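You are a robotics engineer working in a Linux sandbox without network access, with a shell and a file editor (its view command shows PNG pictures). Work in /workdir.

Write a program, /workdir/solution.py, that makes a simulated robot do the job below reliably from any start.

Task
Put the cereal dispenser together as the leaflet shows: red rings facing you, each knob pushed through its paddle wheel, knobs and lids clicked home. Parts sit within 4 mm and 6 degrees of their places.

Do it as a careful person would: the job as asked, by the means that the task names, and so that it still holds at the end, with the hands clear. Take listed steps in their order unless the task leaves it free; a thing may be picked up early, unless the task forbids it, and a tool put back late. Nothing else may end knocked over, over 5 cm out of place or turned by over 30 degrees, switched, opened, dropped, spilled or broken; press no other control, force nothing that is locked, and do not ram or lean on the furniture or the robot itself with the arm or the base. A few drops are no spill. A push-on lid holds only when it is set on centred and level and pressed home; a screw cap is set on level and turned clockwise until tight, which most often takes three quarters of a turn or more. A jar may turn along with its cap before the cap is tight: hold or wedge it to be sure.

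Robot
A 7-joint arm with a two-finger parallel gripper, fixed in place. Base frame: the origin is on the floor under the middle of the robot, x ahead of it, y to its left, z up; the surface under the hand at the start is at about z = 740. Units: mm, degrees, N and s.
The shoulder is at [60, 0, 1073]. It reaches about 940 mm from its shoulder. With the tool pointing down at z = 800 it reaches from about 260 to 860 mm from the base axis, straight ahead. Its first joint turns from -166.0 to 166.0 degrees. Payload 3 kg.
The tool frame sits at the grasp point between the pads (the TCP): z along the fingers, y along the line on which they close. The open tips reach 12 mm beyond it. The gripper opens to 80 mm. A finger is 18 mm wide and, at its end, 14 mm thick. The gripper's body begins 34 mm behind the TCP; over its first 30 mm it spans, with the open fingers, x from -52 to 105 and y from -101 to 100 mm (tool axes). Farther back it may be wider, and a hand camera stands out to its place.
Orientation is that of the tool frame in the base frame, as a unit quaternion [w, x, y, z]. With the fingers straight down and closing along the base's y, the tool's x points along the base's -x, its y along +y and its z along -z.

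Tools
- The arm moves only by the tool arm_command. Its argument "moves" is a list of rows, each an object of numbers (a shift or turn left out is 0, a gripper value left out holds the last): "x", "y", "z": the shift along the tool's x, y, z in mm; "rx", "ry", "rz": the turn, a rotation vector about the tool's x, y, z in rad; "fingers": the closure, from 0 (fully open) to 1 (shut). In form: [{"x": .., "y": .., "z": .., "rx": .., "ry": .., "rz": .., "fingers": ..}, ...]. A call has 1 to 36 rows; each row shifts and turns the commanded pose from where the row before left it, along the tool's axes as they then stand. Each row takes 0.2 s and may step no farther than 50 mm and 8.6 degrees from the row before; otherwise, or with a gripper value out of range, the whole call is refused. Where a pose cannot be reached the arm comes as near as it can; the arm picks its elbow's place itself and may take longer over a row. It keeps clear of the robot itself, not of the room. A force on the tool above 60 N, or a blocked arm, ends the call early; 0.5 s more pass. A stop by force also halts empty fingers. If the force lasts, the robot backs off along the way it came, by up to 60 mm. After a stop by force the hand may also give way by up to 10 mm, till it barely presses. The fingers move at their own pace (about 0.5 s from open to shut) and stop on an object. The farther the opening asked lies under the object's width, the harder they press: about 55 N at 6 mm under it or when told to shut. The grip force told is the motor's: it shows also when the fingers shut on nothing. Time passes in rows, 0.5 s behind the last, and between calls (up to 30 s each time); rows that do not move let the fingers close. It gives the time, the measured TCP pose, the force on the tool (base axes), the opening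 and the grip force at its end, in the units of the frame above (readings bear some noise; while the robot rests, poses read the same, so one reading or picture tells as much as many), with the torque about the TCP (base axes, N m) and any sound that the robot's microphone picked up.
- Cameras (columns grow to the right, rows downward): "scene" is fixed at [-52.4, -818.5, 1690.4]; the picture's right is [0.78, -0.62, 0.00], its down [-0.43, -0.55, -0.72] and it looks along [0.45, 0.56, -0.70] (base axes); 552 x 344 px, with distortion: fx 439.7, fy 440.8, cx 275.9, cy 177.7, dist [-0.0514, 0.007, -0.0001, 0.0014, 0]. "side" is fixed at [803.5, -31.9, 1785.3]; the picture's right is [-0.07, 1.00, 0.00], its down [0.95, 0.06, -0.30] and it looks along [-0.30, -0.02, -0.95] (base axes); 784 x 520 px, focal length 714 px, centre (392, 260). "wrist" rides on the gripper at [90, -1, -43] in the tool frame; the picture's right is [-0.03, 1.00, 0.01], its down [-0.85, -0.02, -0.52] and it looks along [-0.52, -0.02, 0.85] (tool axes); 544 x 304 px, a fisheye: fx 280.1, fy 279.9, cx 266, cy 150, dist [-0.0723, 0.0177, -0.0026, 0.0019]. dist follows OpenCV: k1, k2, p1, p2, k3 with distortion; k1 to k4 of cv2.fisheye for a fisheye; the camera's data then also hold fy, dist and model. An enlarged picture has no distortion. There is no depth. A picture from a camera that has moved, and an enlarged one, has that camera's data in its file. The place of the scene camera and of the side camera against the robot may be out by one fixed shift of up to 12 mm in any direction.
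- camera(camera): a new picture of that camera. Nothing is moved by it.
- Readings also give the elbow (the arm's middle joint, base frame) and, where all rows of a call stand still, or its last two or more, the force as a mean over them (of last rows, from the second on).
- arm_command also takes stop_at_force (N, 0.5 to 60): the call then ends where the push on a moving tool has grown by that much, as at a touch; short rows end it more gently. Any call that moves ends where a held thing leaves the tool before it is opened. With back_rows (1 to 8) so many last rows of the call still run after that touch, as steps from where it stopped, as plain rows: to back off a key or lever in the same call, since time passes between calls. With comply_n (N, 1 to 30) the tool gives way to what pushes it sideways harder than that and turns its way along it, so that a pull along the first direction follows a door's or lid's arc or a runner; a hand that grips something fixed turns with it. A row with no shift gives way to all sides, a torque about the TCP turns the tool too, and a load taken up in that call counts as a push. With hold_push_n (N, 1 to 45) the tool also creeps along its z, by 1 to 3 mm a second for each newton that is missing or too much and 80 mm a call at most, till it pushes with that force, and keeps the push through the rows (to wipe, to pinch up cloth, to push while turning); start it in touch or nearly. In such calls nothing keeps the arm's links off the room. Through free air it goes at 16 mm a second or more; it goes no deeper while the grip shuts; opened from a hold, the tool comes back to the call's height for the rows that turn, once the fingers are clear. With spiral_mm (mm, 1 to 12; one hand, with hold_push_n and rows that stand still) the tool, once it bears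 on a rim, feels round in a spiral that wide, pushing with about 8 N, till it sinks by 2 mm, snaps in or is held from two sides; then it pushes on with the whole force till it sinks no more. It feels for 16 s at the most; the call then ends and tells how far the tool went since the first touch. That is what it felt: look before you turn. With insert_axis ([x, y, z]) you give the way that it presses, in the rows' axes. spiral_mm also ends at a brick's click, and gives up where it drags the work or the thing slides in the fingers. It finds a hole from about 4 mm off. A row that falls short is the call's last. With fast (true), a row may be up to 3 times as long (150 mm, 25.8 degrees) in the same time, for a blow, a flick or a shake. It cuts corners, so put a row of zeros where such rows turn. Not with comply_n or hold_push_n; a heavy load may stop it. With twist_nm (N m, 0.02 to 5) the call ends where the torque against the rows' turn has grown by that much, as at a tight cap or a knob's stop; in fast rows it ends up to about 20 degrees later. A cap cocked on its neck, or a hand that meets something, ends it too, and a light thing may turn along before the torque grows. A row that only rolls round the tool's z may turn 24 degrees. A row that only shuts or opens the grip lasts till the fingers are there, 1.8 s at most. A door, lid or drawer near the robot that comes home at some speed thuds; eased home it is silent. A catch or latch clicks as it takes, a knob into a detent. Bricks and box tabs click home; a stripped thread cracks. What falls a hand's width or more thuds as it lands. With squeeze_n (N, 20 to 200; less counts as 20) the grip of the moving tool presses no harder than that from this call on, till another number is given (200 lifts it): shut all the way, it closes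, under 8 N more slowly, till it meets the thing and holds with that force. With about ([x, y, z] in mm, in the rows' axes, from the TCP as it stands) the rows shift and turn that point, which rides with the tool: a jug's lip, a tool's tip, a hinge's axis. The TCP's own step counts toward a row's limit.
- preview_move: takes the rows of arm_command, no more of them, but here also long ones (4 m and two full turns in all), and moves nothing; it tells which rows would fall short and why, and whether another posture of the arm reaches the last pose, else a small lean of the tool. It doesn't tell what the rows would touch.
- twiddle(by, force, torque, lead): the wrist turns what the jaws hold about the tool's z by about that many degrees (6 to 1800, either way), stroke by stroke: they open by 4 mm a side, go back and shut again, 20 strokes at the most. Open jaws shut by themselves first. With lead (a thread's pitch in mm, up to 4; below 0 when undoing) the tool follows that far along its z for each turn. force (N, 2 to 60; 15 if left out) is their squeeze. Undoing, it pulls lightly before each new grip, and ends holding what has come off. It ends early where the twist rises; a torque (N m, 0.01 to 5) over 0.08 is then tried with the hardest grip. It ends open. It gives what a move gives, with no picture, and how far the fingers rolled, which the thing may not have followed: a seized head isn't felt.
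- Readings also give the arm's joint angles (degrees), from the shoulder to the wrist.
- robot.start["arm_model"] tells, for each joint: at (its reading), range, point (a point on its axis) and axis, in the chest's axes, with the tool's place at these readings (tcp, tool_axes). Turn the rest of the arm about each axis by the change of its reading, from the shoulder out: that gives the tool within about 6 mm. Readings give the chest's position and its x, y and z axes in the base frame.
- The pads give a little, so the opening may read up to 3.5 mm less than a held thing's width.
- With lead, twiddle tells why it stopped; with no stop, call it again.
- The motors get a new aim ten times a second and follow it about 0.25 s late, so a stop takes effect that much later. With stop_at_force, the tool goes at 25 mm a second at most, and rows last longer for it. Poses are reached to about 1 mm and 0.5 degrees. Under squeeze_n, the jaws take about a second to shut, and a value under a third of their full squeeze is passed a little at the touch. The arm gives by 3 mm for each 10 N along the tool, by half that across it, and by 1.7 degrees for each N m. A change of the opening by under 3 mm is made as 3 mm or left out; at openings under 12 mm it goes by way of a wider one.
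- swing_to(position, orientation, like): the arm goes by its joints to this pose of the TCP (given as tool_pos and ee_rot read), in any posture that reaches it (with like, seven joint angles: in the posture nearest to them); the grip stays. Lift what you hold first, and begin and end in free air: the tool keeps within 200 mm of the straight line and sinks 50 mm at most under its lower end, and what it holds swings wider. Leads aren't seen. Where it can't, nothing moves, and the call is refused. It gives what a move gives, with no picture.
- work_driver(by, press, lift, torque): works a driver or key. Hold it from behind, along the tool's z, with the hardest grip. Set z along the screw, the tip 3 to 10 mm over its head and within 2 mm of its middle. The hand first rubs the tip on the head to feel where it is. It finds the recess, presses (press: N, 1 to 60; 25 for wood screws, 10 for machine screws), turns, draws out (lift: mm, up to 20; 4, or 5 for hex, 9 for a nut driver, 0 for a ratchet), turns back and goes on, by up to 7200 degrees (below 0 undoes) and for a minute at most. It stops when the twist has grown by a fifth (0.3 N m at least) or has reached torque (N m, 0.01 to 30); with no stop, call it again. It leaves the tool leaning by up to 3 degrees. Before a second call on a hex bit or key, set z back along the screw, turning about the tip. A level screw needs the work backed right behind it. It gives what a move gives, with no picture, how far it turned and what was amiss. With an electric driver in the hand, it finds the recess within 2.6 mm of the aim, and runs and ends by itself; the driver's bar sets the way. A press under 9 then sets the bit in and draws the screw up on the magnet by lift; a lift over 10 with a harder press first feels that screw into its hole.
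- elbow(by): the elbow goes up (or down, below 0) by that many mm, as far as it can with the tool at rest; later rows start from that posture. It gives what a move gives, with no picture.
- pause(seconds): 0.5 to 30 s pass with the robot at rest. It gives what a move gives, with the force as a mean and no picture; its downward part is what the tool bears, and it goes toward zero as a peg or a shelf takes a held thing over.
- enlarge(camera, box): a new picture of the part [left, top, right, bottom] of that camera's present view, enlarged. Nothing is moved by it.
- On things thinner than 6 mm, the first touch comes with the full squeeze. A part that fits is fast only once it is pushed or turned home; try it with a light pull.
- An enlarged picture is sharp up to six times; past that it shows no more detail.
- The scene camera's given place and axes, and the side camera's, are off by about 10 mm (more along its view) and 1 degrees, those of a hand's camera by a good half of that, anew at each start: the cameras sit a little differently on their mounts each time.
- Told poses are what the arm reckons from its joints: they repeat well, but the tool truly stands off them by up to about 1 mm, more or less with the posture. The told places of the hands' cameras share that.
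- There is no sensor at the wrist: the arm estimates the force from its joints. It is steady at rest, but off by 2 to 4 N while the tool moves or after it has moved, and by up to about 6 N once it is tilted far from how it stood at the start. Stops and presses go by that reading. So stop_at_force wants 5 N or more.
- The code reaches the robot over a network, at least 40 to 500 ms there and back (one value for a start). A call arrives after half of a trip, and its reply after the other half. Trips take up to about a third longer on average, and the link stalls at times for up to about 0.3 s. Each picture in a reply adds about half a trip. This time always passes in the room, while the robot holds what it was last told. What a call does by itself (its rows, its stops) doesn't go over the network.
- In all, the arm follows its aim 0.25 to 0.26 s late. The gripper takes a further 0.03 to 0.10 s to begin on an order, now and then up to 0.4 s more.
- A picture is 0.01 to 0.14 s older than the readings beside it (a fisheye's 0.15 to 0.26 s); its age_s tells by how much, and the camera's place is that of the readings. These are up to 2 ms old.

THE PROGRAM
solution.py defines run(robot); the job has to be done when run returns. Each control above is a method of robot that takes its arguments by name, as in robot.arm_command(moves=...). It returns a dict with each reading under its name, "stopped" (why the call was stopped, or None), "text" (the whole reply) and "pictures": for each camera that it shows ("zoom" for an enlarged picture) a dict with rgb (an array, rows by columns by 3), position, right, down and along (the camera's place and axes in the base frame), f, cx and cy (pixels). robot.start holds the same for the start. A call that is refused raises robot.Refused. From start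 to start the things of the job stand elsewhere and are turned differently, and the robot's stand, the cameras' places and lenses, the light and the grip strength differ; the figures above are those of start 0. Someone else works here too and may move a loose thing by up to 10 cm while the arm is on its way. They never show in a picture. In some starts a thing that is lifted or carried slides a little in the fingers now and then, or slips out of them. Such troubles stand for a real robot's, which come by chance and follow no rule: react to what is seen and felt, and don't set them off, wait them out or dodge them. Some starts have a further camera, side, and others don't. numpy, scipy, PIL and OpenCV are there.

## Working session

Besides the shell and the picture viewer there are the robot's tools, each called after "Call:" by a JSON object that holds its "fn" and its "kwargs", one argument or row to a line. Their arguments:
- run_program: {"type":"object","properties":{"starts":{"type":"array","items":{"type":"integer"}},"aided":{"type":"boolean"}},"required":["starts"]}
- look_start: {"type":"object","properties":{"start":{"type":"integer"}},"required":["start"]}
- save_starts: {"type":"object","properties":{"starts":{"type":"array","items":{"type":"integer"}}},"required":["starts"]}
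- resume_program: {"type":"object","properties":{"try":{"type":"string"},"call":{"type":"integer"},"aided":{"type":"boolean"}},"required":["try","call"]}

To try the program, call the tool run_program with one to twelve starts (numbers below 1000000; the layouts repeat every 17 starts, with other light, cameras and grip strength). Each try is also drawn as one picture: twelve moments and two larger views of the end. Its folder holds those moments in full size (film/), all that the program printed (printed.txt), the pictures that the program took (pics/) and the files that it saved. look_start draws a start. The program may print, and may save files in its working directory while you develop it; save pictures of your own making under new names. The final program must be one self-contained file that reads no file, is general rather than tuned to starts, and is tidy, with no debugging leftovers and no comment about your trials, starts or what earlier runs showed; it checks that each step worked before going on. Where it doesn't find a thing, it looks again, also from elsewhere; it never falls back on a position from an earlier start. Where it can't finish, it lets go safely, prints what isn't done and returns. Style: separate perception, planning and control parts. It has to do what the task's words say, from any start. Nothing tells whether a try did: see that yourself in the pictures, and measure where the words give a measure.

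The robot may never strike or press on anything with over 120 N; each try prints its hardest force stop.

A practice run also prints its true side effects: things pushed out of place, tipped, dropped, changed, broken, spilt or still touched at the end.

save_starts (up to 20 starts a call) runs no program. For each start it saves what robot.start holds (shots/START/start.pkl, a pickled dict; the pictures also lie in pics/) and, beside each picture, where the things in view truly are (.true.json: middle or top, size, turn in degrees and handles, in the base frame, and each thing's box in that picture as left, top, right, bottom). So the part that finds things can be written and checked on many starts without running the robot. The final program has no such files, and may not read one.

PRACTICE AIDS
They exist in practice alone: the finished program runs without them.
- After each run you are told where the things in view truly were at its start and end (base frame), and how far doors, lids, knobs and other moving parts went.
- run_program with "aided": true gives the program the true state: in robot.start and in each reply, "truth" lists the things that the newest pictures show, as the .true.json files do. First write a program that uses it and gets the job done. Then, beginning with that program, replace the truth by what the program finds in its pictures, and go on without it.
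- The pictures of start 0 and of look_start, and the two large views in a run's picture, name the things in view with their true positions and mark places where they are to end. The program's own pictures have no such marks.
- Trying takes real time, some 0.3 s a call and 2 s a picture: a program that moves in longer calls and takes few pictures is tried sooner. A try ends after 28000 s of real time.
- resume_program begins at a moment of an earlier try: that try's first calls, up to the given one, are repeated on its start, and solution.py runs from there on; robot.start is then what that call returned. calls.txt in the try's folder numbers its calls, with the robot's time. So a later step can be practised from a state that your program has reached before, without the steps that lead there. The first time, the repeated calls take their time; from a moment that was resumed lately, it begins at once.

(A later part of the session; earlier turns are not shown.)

View /workdir/v/m.png

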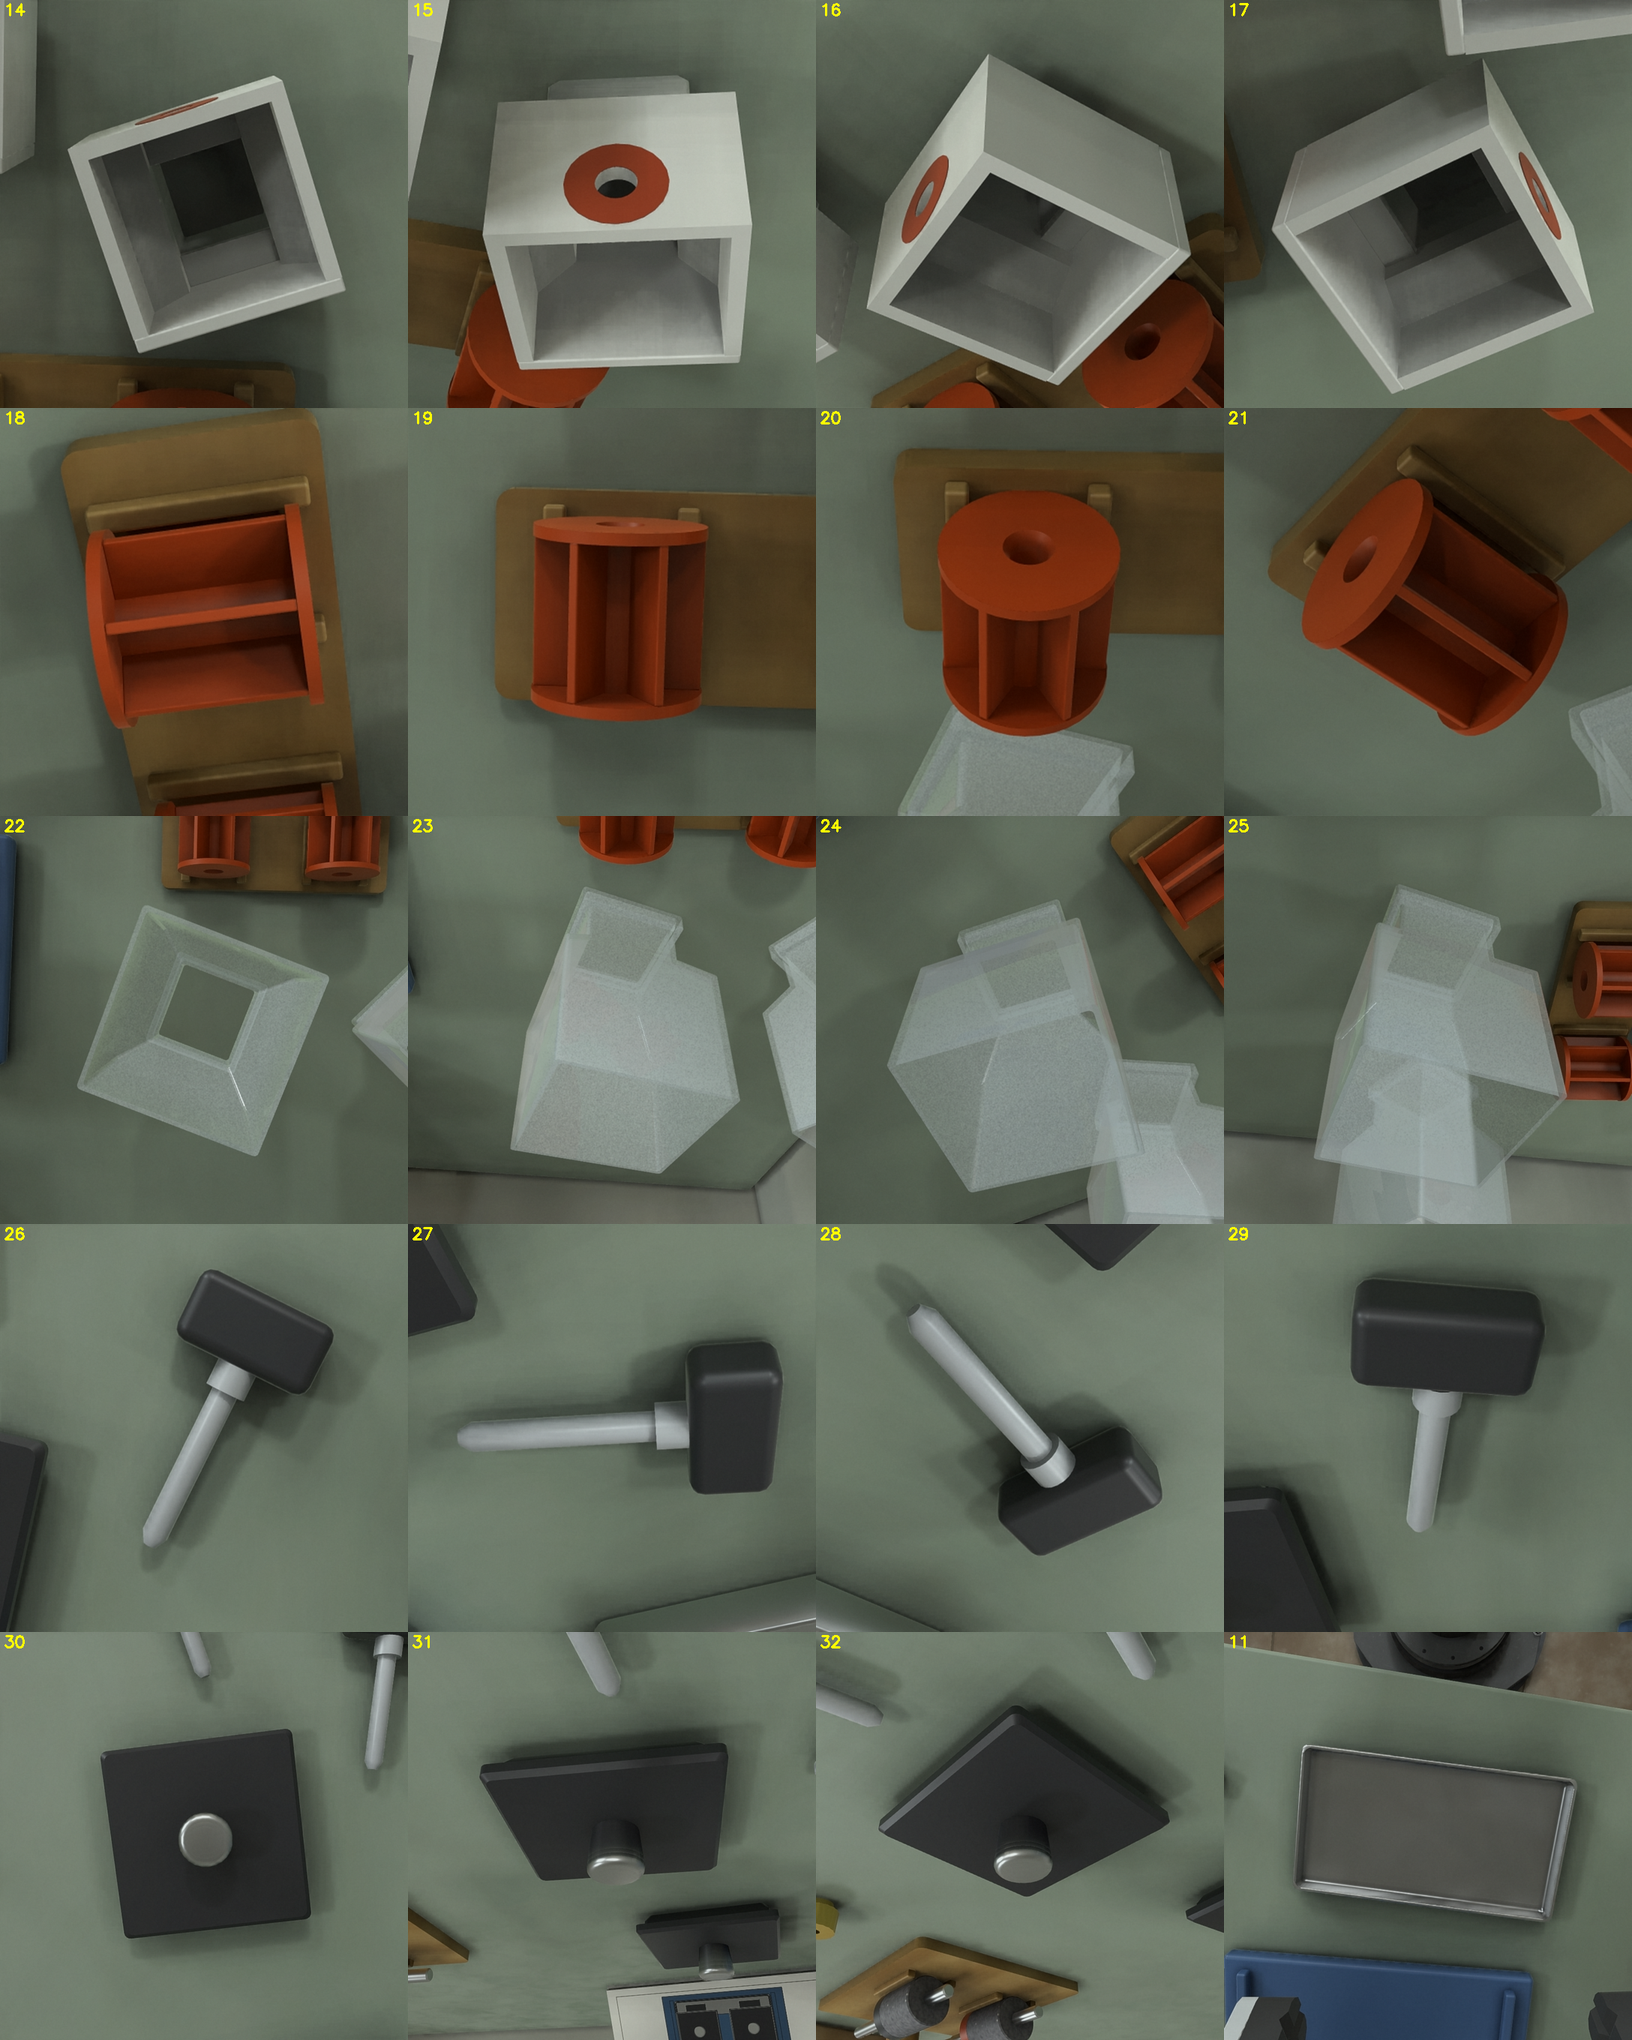

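```bash
cd /workdir; cat > dev/sift_ba.py <<'E'
import pickle,numpy as np,cv2,sys
from scipy.spatial.transform import Rotation as Rot
from scipy.optimize import least_squares
def handeye(L,verbose=True):
    sift=cv2.SIFT_create(contrastThreshold=.02); F=[]
    for l in L:
        p=l['pic']; k,d=sift.detectAndCompute(cv2.cvtColor(p['rgb'],cv2.COLOR_RGB2GRAY),None)
        uv=np.array([a.pt for a in k])+.25
        r=np.c_[(uv[:,0]-p['cx'])/p['f'],(uv[:,1]-p['cy'])/p['f'],np.ones(len(uv))]
        ok=~((r[:,1]>.2)&(abs(r[:,0])>.25)); F.append((r[ok],d[ok]))
    bf=cv2.BFMatcher(); A=[];B=[];I=[];J=[]
    for i in range(len(L)):
        for j in range(i):
            for m,n in bf.knnMatch(F[i][1],F[j][1],k=2):
                if m.distance<.7*n.distance: A.append(F[i][0][m.queryIdx]);B.append(F[j][0][m.trainIdx]);I.append(i);J.append(j)
    A,B,I,J=map(np.array,(A,B,I,J))
    R=np.array([np.c_[l['pic']['right'],l['pic']['down'],l['pic']['along']] for l in L]);P=np.array([l['pic']['position'] for l in L])
    def res(x):
        RR=R@Rot.from_rotvec(x[3:],degrees=True).as_matrix(); PP=P+R@x[:3]
        a=np.einsum('nij,nj->ni',RR[I],A);b=np.einsum('nij,nj->ni',RR[J],B);n=np.cross(a,b)
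        return np.sum(n*(PP[I]-PP[J]),1)/np.linalg.norm(n,axis=1)
    x=np.zeros(6)
    for s in (5,2,1,.5): x=least_squares(res,x,loss='cauchy',f_scale=s).x
    r=res(x)
    if verbose: print(x.round(2),len(r),(abs(r)<1.5).sum(),np.median(abs(r[abs(r)<3])))
    return x
if __name__=='__main__':
    L=pickle.load(open('runs/005_start0/log.pkl','rb'))
    x=handeye(L[1:14])
    def ortho(l,o,u,v,W,H,s):
        p=l['pic'];R=np.c_[p['right'],p['down'],p['along']];P=p['position']+R@x[:3];R=R@Rot.from_rotvec(x[3:],degrees=True).as_matrix()
        a,b=np.meshgrid((np.arange(W*s)+.5)/s-W/2,(np.arange(H*s)+.5)/s-H/2)
        X=(np.array(o)+a[...,None]*u+b[...,None]*v-P)@R
        im=cv2.remap(p['rgb'][...,::-1],(X[...,0]/X[...,2]*p['f']+p['cx']-.5).astype('f4'),(X[...,1]/X[...,2]*p['f']+p['cy']-.5).astype('f4'),cv2.INTER_CUBIC)
        im=np.clip(im*1.6,0,255).astype('u1')
        for i in range(-200,200,10):
            for j in range(-200,200,10):
                cv2.circle(im,(int((i+W/2)*s),int((j+H/2)*s)),2 if i%50==0 and j%50==0 else 0,(0,255,255),-1)
        return im
    Rz=Rot.from_euler('z',-6,degrees=True).as_matrix();X,Y,Z=Rz.T;c=np.array([599,-103,740.])
    ims=[ortho(L[3],c+115.5*Z,-Y,-X,280,180,2.5),ortho(L[1],c+12*Z,-Y,-X,280,180,2.5),ortho(L[8],c+12*Z,-Y,-X,280,180,2.5),ortho(L[1],c+60*Z-36*X,-Y,-Z,280,180,2.5)]
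    cv2.imwrite('v/m.png',np.vstack([np.hstack(ims[:2]),np.hstack(ims[2:])]))
E
python3 dev/sift_ba.py
```

```text
[-4.1000e-01  6.0000e-02  3.2953e+02  6.2900e+00  1.0100e+00 -8.0100e+00] 1586 704 0.5230932658463368
```

View /workdir/v/m.png

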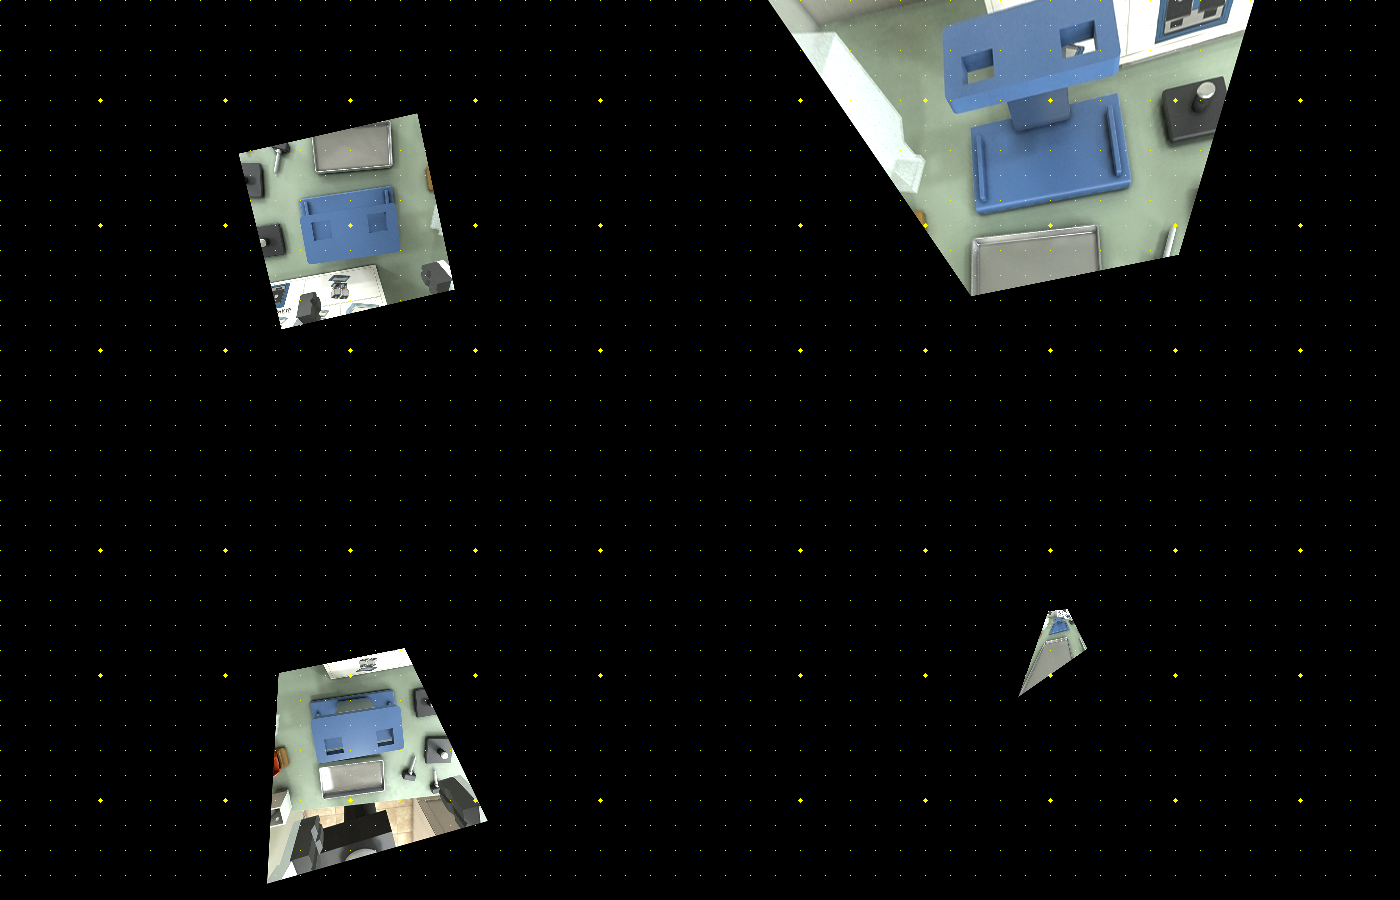

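```bash
cd /workdir; python3 - <<'E'
s=open('dev/sift_ba.py').read()
s=s.replace("return np.sum(n*(PP[I]-PP[J]),1)/np.linalg.norm(n,axis=1)","t=PP[I]-PP[J];return 428*np.sum(n*t,1)/np.sqrt(np.sum(np.cross(t,a)**2+np.cross(t,b)**2,1))")
s=s.replace("    x=np.zeros(6)\n","    x=np.zeros(6);k=abs(res(x))<15;A,B,I,J=A[k],B[k],I[k],J[k]\n")
open('dev/sift_ba.py','w').write(s)
E
python3 dev/sift_ba.py
```

```text
[  0.37   1.69 -12.47   0.38  -0.44   0.05] 871 690 0.2621010681491802
```

View /workdir/v/m.png

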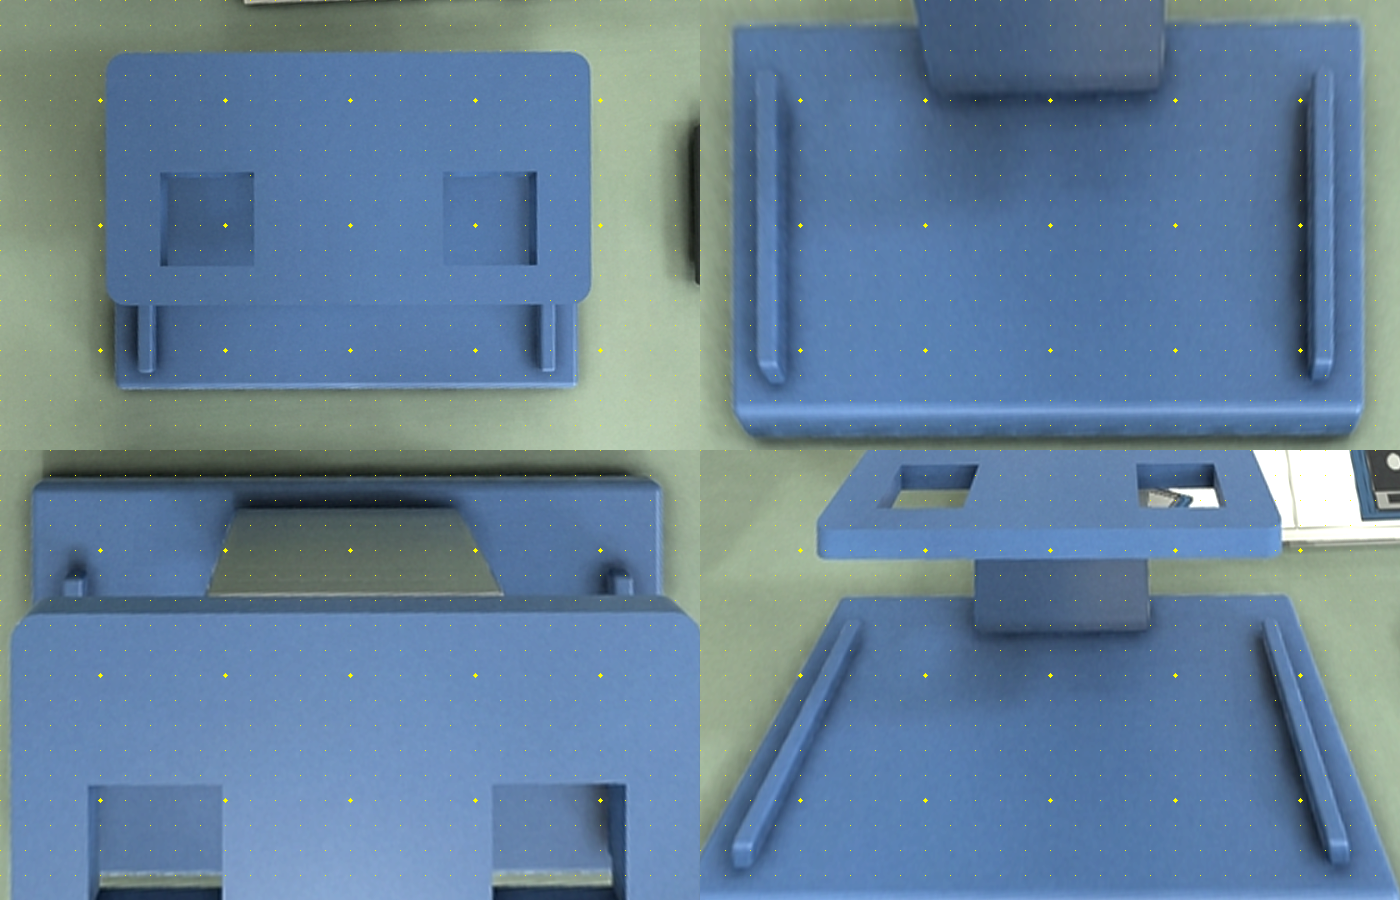

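```bash
cd /workdir; mkdir -p src; cat > src/a_geometry.py <<'E'
"""Puts the cereal dispenser together: stand, tray, chutes, paddle wheels, knobs, hoppers, lids.

The file has five parts: geometry and part models, perception, planning, control, and the job itself.
Units are mm, degrees and N. A pose is a 4 x 4 matrix in the base frame unless its name says otherwise.
"""
from dataclasses import dataclass
from itertools import product

import cv2
import numpy as np
from numpy.linalg import inv, norm
from scipy.spatial.transform import Rotation

# ======================================================================================================
# Geometry
# ======================================================================================================

UP = np.array([0.0, 0.0, 1.0])


def pose(position=(0, 0, 0), axes=None):
    matrix = np.eye(4)
    matrix[:3, 3] = position
    if axes is not None:
        matrix[:3, :3] = axes
    return matrix


def shift(x=0.0, y=0.0, z=0.0):
    return pose((x, y, z))


def turn(axis, degrees):
    return pose(axes=Rotation.from_euler(axis, degrees, degrees=True).as_matrix())


def nudge(step):
    """The pose that shifts by step[:3] and turns by the rotation vector step[3:]."""
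    return pose(step[:3], cv2.Rodrigues(np.radians(np.asarray(step[3:6], float)))[0])


def step_between(start, end):
    """The shift and rotation vector, in the axes of start, that lead to end."""
    change = inv(start) @ end
    return np.r_[change[:3, 3], Rotation.from_matrix(change[:3, :3]).as_rotvec(degrees=True)]


def gap(one, other):
    """Distance and angle between two poses."""
    step = step_between(one, other)
    return norm(step[:3]), norm(step[3:])


def carry(matrix, points):
    return np.asarray(points, float) @ matrix[:3, :3].T + matrix[:3, 3]


def unit(vectors):
    return vectors / np.maximum(norm(vectors, axis=-1, keepdims=True), 1e-12)


def wrap(degrees, period=360.0):
    return (degrees + period / 2) % period - period / 2


def bearing(vector):
    return np.degrees(np.arctan2(vector[1], vector[0]))


def heading(matrix):
    return bearing(matrix[:3, 0])


def lean(matrix):
    return np.degrees(np.arccos(np.clip(matrix[2, 2], -1, 1)))


def upright(position, yaw):
    return pose(position) @ turn("z", yaw)


E
cat > src/b_shape.py <<'E'
class Shape:
    """A body of flat faces, which tells where a camera sees its outline, creases and marks."""

    def __init__(self, clear=False):
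        self.clear = clear
        self.triangles = np.zeros((0, 3, 3))
        self.edges = np.zeros((0, 4, 3))  # start, end and the normals of the two faces that meet there
        self.sharp = np.zeros(0, bool)

    def loft(self, rings, place=np.eye(4)):
        """Adds the closed skin over rings of points that run anticlockwise, from the outside's bottom up."""
        rings = carry(place, np.array(rings))
        caps = [np.broadcast_to(ring.mean(0), ring.shape) for ring in (rings[0], rings[-1])]
        here = np.concatenate([[caps[0]], rings, [caps[1]]])
        ahead = np.roll(here, -1, axis=1)
        normals = unit(np.cross(ahead[1:] - here[:-1], here[1:] - ahead[:-1]))
        for corners in ((here[:-1], ahead[:-1], ahead[1:]), (here[:-1], ahead[1:], here[1:])):
            faces = np.stack(corners, 2).reshape(-1, 3, 3)
            area = norm(np.cross(faces[:, 1] - faces[:, 0], faces[:, 2] - faces[:, 0]), axis=1)
            self.triangles = np.concatenate([self.triangles, faces[area > 1e-6]])
        for sides in ((here[1:-1], ahead[1:-1], normals[:-1], normals[1:]),
                      (here[1:-2], here[2:-1], normals[1:-1], np.roll(normals, 1, axis=1)[1:-1])):
            edges = np.stack(sides, 2).reshape(-1, 4, 3)
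            flatness = np.sum(edges[:, 2] * edges[:, 3], 1)
            bent = flatness < 0.9999
            self._add(edges[bent], flatness[bent] < (0.95 if self.clear else 0.6))
        return self

    def mark(self, ring, place=np.eye(4)):
        """Adds a closed line drawn on a face; it shows from the side on which it runs anticlockwise."""
        ring = carry(place, ring)
        ahead = np.roll(ring, -1, axis=0)
        normal = np.broadcast_to(unit(np.cross(ring, ahead).sum(0)), ring.shape)
        self._add(np.stack([ring, ahead, normal, normal], 1), np.ones(len(ring), bool))
        return self

    def _add(self, edges, sharp):
        self.edges = np.concatenate([self.edges, edges])
        self.sharp = np.concatenate([self.sharp, sharp])

    def samples(self, eye, spacing):
        """Evenly spaced spots on the edges that face the eye: the edge's number and the share along it."""
        facing = np.einsum("ij,ikj->ik", eye - self.edges[:, 0], self.edges[:, 2:]) > 0
        shown = np.flatnonzero((facing[:, 0] != facing[:, 1]) | self.sharp & (facing.any(1) | self.clear))
        lengths = norm(self.edges[shown, 1] - self.edges[shown, 0], axis=1)
        ends = np.cumsum(lengths)
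        spots = np.arange(spacing / 2, lengths.sum(), spacing)
        which = np.searchsorted(ends, spots)
        return shown[which], 1 - (ends[which] - spots) / lengths[which]

    def points(self, which, share):
        start, end = self.edges[which, 0], self.edges[which, 1]
        return start + share[:, None] * (end - start), unit(end - start)

    def hides(self, eye, points):
        """Which of the points lie behind the body."""
        faces = self.triangles - eye
        faces = faces[np.linalg.det(faces) < -1e-6]
        if self.clear or not len(faces) or not len(points):
            return np.zeros(len(points), bool)
        shares = (inv(faces.transpose(0, 2, 1)).reshape(-1, 3) @ (points - eye).T).reshape(len(faces), 3, -1)
        return ((shares.min(1) > -1e-9) & (shares.sum(1) > 1.002)).any(0)


def oblong(half_x, half_y, z, corner=0.0):
    """A level rectangle, with round corners if a radius is given."""
    signs = np.array([(1, 1), (-1, 1), (-1, -1), (1, -1)])
    angles = np.radians(90 * np.arange(4)[:, None] + (np.linspace(0, 90, 4) if corner else [0]))
    arcs = corner * np.stack([np.cos(angles), np.sin(angles)], -1)
    points = (signs[:, None] * (half_x - corner, half_y - corner) + arcs).reshape(-1, 2)
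    return np.c_[points, np.full(len(points), z)]


def circle(radius, z, sides=32):
    angles = np.arange(sides) * 2 * np.pi / sides
    return np.c_[radius * np.cos(angles), radius * np.sin(angles), np.full(sides, z)]


def squares(*profile):
    return [oblong(half, half, z) for half, z in profile]


def circles(*profile):
    return [circle(radius, z) for radius, z in profile]


def slab(half_x, half_y, bottom, top, corner=0.0):
    return [oblong(half_x, half_y, z, corner) for z in (bottom, top)]


def pillow(half_x, half_y, bottom, top, radius):
    """A box with all its edges rounded."""
    angles = np.radians([2, 30, 60, 90])
    lower = list(zip(radius * (1 - np.sin(angles)), radius * (1 - np.cos(angles))))
    profile = [(inset, bottom + rise) for inset, rise in lower] + [(inset, top - rise) for inset, rise in lower[::-1]]
    return [oblong(half_x - inset, half_y - inset, z, radius - inset) for inset, z in profile]


E
cat > src/d_picture.py <<'E'
# ======================================================================================================
# Perception
# ======================================================================================================

class Picture:
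    """A camera picture with its lens. A picture of the wrist camera also knows the tool's pose and opening."""

    def __init__(self, data, told_mount=None, opening=None):
        self.data = data
        self.rgb = np.asarray(data["rgb"], np.uint8)
        self.size = np.array(self.rgb.shape[1::-1])
        self.focal = data["f"]
        axes = Rotation.from_matrix(np.c_[data["right"], data["down"], data["along"]]).as_matrix()
        self.told = pose(data["position"], axes)
        self.tool = None if told_mount is None else self.told @ inv(told_mount)
        self.opening = opening
        self._tones = {}

    def project(self, points):
        """Column and row of points that are given in the camera's frame."""
        flat = points[..., :2] / np.maximum(points[..., 2:], 1.0)
        model, k = self.data.get("model"), self.data.get("dist")
        radius = np.maximum(norm(flat, axis=-1, keepdims=True), 1e-9)
        if model == "fisheye":
            angle = np.arctan(radius)
            flat = flat / radius * angle * np.polyval([*k[3::-1], 1], angle ** 2)
        elif k is not None:
            flat = flat * np.polyval([k[4], k[1], k[0], 1], np.minimum(radius, 1.5) ** 2)
        return flat * (self.focal, self.data.get("fy", self.focal)) + (self.data["cx"] - 0.5, self.data["cy"] - 0.5)

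    def holds(self, pixels, margin=2):
        return np.all((pixels > margin) & (pixels < self.size - 1 - margin), axis=-1)

    def tones(self, pixels, blur):
        """Logarithmic colours at a grid of pixels, so that contrast does not depend on the light."""
        if blur not in self._tones:
            smooth = cv2.GaussianBlur(self.rgb.astype(np.float32), (0, 0), blur)
            self._tones[blur] = np.log(smooth + 25)
        return cv2.remap(self._tones[blur], pixels.astype(np.float32), None, cv2.INTER_LINEAR,
                         borderMode=cv2.BORDER_REPLICATE)

    def edges_across(self, pixels, normals, reach, stride, keep=6):
        """The clearest edges along each normal: their offsets in pixels and their clarity from 0 to 1."""
        count = max(int(np.ceil(reach / stride)), 4) + 2
        offsets = stride * np.arange(-count, count + 1.0)
        lines = pixels[:, None] + offsets[:, None] * normals[:, None]
        along = stride * normals[:, None, ::-1] * (1, -1)
        strips = [self.tones(lines + side * along, 0.7 * stride) for side in (-3, -1.5, 0, 1.5, 3)]
        profile = np.mean(strips, axis=0)
        slope = norm(profile[:, 2:] - profile[:, :-2], axis=2)
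        askew = norm(strips[3] - strips[1], axis=2)[:, 2:-2]
        before, middle, after = slope[:, :-2], slope[:, 1:-1], slope[:, 2:]
        faint = max(3.5 * np.percentile(slope, 35), 0.025)
        clarity = middle ** 2 / (middle ** 2 + faint ** 2 + 2 * askew ** 2)
        clarity *= (middle / (middle.max(1, keepdims=True) + 1e-9)) ** 0.3 * ((middle > before) & (middle >= after))
        between = 0.5 * (before - after) / np.minimum(before - 2 * middle + after, -1e-9)
        places = offsets[2:-2] + stride * np.clip(between, -0.5, 0.5)
        best = np.argsort(-clarity, axis=1)[:, :keep]
        return np.take_along_axis(places, best, 1), np.take_along_axis(clarity, best, 1)


E
cat > dev/measure.py <<'E'
import pickle,sys
for f in ('a_geometry','b_shape','d_picture'): exec(open(f'/workdir/src/{f}.py').read())
ALONG_X=turn('y',90)
def stand(p):
    s=Shape().loft(pillow(p['bx'],p['by'],0,p['bz'],p['br']))
    s.loft(slab(p['sx'],p['sy'],p['s0'],p['s1'],p['sr']),shift(p['sc']))
    s.loft(slab(p['cx'],p['cy'],p['bz'],p['s0'],p['cr']),shift(p['cc']))
    for k in(-1,1):
        s.loft(pillow(p['rx'],p['ry'],p['bz']-2,p['rz'],2),shift(p['rc'],k*p['rs']))
        s.mark(oblong(p['h'],p['h'],p['s1']),shift(p['hc'],k*p['hs']))
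    return s
def chute(p):
    s=Shape().loft(squares((p['o'],p['z0']),(p['o'],p['z1']),(p['i'],p['z1']),(p['i'],p['zf'])))
    s.loft(squares((p['s']-p['ch'],0),(p['s'],p['chz']),(p['s'],p['z0'])))
    for r in (p['r0'],p['r1']): s.mark(circle(r,p['o']+.2),shift(z=p['hz'])@turn('y',-90))
    return s
def wheel(p):
    s=Shape()
    for k in (-90,90):
        s.loft(circles((p['r'],p['l0']),(p['r'],p['l1'])),turn('y',k)).mark(circle(p['h'],p['l1']),turn('y',k))
    for k in range(3): s.loft(slab(p['l0'],p['t'],-p['v'],p['v']),turn('x',p['roll']+60*k))
    return s
def hopper(p):
    return Shape(True).loft(squares((p['a'],0),(p['a'],p['z1']),(p['b'],p['z1']+p['dz']),(p['b'],p['z2']),(p['c'],p['z3']),(p['c'],p['z4'])))
def knob(p):
    s=Shape().loft(pillow(p['wx'],p['wy'],-p['wz'],p['wz'],p['r']))
    return s.loft(circles((p['c'],p['wx']),(p['c'],p['x1']),(p['s'],p['x1']),(p['s'],p['x2']),(p['t'],p['x3'])),ALONG_X)
def lid(p):
    s=Shape().loft(pillow(p['a'],p['a'],p['z0'],p['z1'],p['r'])).loft(squares((p['b']-p['ch'],0),(p['b'],p['chz']),(p['b'],p['z0'])))
    return s.loft(circles((p['k'],p['z1']),(p['k'],p['z2']-2),(p['k']-.6,p['z2']-.6),(p['k']-2,p['z2'])))
def tray(p):
    return Shape().loft([oblong(p['x']-i,p['y']-i,z,r) for i,z,r in((p['i'],0,p['r']),(0,p['z0'],p['r']),(0,p['z'],p['r']),(p['t'],p['z'],p['r']/2),(p['t'],p['zf'],p['r']/2))])
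M=dict(stand=(stand,(599,-103,740,-6),dict(bx=77.8,by=125.5,bz=12,br=4,sx=50.2,sy=96.5,s0=103.5,s1=115.5,sr=10,sc=19,cx=8,cy=45,cr=3,cc=60,rx=55,ry=4,rz=18,rc=-6,rs=106,h=18.7,hc=2.5,hs=56.3)),
 chute=(chute,(461,256,740,16),dict(o=28,z0=16,z1=60,i=24,zf=22,s=18,ch=3,chz=3,r0=4.5,r1=11,hz=46)),
 wheel=(wheel,(544,165,770,-3),dict(r=22.5,l0=20,l1=23,h=6,t=1,v=22,roll=30)),
 hopper=(hopper,(658,156,740,-23),dict(a=31,z1=8,dz=1,b=27,z2=36,c=43,z3=62,z4=135.6)),
 knob=(knob,(389-29.5*.883,-242+29.5*.469,748,-28),dict(wx=11,wy=21,wz=8,r=3.5,c=6,x1=19,s=4,x2=65,t=2,x3=70)),
 lid=(lid,(425,-343,740,-15),dict(a=44,z0=8,z1=14,r=2,b=40.5,ch=2,chz=3,k=11,z2=34)),
 tray=(tray,(417,-48,740,-9),dict(x=55.3,y=100.4,i=1,z0=2,z=18,t=2.5,zf=2,r=4)))
def main(L,M,E0,fix={},out='v/m.png',show=None):
    pics=[Picture(l['pic']) for l in L]
    names=['E%d'%i for i in range(6)]+['Z'];x=list(E0)+[0];sig=[3,3,3,.3,.3,.3,1]
    for k,(fn,p0,par) in M.items():
        names+=[k+'.X',k+'.Y',k+'.Z',k+'.YAW']+[k+'.'+a for a in par]; x+=list(p0)+list(par.values()); sig+=[2,2,1 if k in('wheel','knob') else .01,1]+[10 if a=='roll' else 1.5 for a in par]
    x=np.array(x,float);x0=x.copy();sig=np.array(sig,float);ix={n:i for i,n in enumerate(names)}
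    def shape(k,x): return M[k][0]({a:x[ix[k+'.'+a]] for a in M[k][2]})
    def place(k,x,pic): i=ix[k+'.X'];return inv(pic.told@nudge(x[:6]))@upright(x[i:i+3]+UP*x[6],x[i+3])
    for it,(reach,sg) in enumerate([(12,4),(10,3),(8,3),(6,2),(6,2),(5,1.5),(4,1),(4,1),(4,.8)]):
        obs=[];ims={}
        for k in M:
            S=shape(k,x); idx=list(range(7))+[i for n,i in ix.items() if n.startswith(k+'.')]
            SS={i:shape(k,x+.01*np.eye(len(x))[i]) for i in idx}
            for n,(l,pic) in enumerate(zip(L,pics)):
                if l['tag']!=k: continue
                P=place(k,x,pic);eye=inv(P)[:3,3];w,s=S.samples(eye,5*norm(eye)/pic.focal);X,D=S.points(w,s)
                u=pic.project(carry(P,X));ok=pic.holds(u)&~S.hides(eye,X);w,s,X,D,u=w[ok],s[ok],X[ok],D[ok],u[ok]
                t=unit(pic.project(carry(P,X+.1*D))-u);N=t[:,::-1]*(1,-1)
                J=np.zeros((len(u),len(x)))
                for i in idx:
                    if len(SS[i].edges)==len(S.edges): J[:,i]=np.sum((pic.project(carry(place(k,x+.01*np.eye(len(x))[i],pic),SS[i].points(w,s)[0]))-u)*N,1)/.01
                o,c=pic.edges_across(u,N,reach,1);obs.append((J,o,c))
                im=np.clip(pic.rgb[...,::-1]*1.4,0,255).astype('u1').copy();good=(c*(abs(o)<1.2)).max(1)>.2
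                for a,g in zip(u,good): cv2.circle(im,(int(a[0]*16),int(a[1]*16)),14,(0,255,0) if g else (255,0,255),-1,cv2.LINE_AA,4)
                ims[n]=im
        J,o,c=[np.concatenate(a) for a in zip(*obs)];d=np.zeros(len(x))
        for _ in range(10):
            r=o-(J@d)[:,None];w=c*np.exp(-.5*(r/sg)**2);w/=w.sum(1,keepdims=True)+.15
            W=w.sum(1)/sg**2/5;H=J.T@(J*W[:,None])+np.diag(1/sig**2)
            d+=np.linalg.solve(H,J.T@((w*r).sum(1)/sg**2/5)-(x+d-x0)/sig**2)
        x+=d
    sd=np.sqrt(np.diag(inv(H)))
    print(x[:7].round(2))
    for k in M: print(k,', '.join(f"{n.split('.')[1]}={x[i]:.2f}"+('?' if sd[i]>.4 else '') for n,i in ix.items() if n.startswith(k+'.')))
    a=[ims[i] for i in show];cv2.imwrite(out,np.vstack([np.hstack(a[i:i+3]) for i in range(0,len(a),3)]))
if __name__=='__main__':
    L=pickle.load(open('runs/005_start0/log.pkl','rb'))[:33]
    main(L,M,[.37,1.69,-12.47,.38,-.44,.05],show=[4,10,15,20,23,25,28,31,32])
E
time python3 dev/measure.py
```

```text
[  0.86   1.09 -11.42   0.25  -0.5    0.21   0.84]
stand X=598.85, Y=-102.06, Z=740.00, YAW=-6.02, bx=77.87, by=125.64, bz=16.89, br=6.45?, sx=50.20, sy=96.42, s0=102.98, s1=115.00, sr=8.45, sc=18.67, cx=10.12?, cy=44.61, cr=2.25?, cc=58.01?, rx=58.00, ry=4.09, rz=24.62?, rc=-9.16, rs=105.89, h=18.51, hc=2.57, hs=56.21
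chute X=460.90, Y=257.00, Z=740.00, YAW=16.16, o=28.07, z0=19.45, z1=59.79, i=24.00, zf=23.39, s=18.02, ch=3.00?, chz=1.59, r0=4.57, r1=11.55, hz=46.63
wheel X=543.96, Y=165.52, Z=769.96, YAW=-3.18, r=22.53, l0=20.01, l1=23.11, h=6.43, t=1.20, v=21.98, roll=30.06
hopper X=657.38, Y=156.21, Z=740.00, YAW=-22.72, a=32.49, z1=0.03, dz=7.43, b=25.63, z2=37.47, c=42.89, z3=57.70, z4=135.85
knob X=363.69, Y=-228.19, Z=747.71, YAW=-27.50, wx=10.77, wy=20.84, wz=7.84, r=3.76, c=6.01, x1=19.22, s=3.96, x2=66.19, t=1.94, x3=69.83
lid X=425.91, Y=-343.24, Z=740.00, YAW=-14.68, a=44.58, z0=4.42, z1=14.46, r=4.96, b=39.55?, ch=3.24?, chz=2.70?, k=11.30, z2=33.82
tray X=417.34, Y=-46.93, Z=740.00, YAW=-9.31, x=53.72, y=99.19, i=0.26, z0=-0.22, z=16.42, t=-0.07, zf=-0.55, r=3.78?
real	0m5.969s
user	0m11.127s
sys	0m0.371s
```

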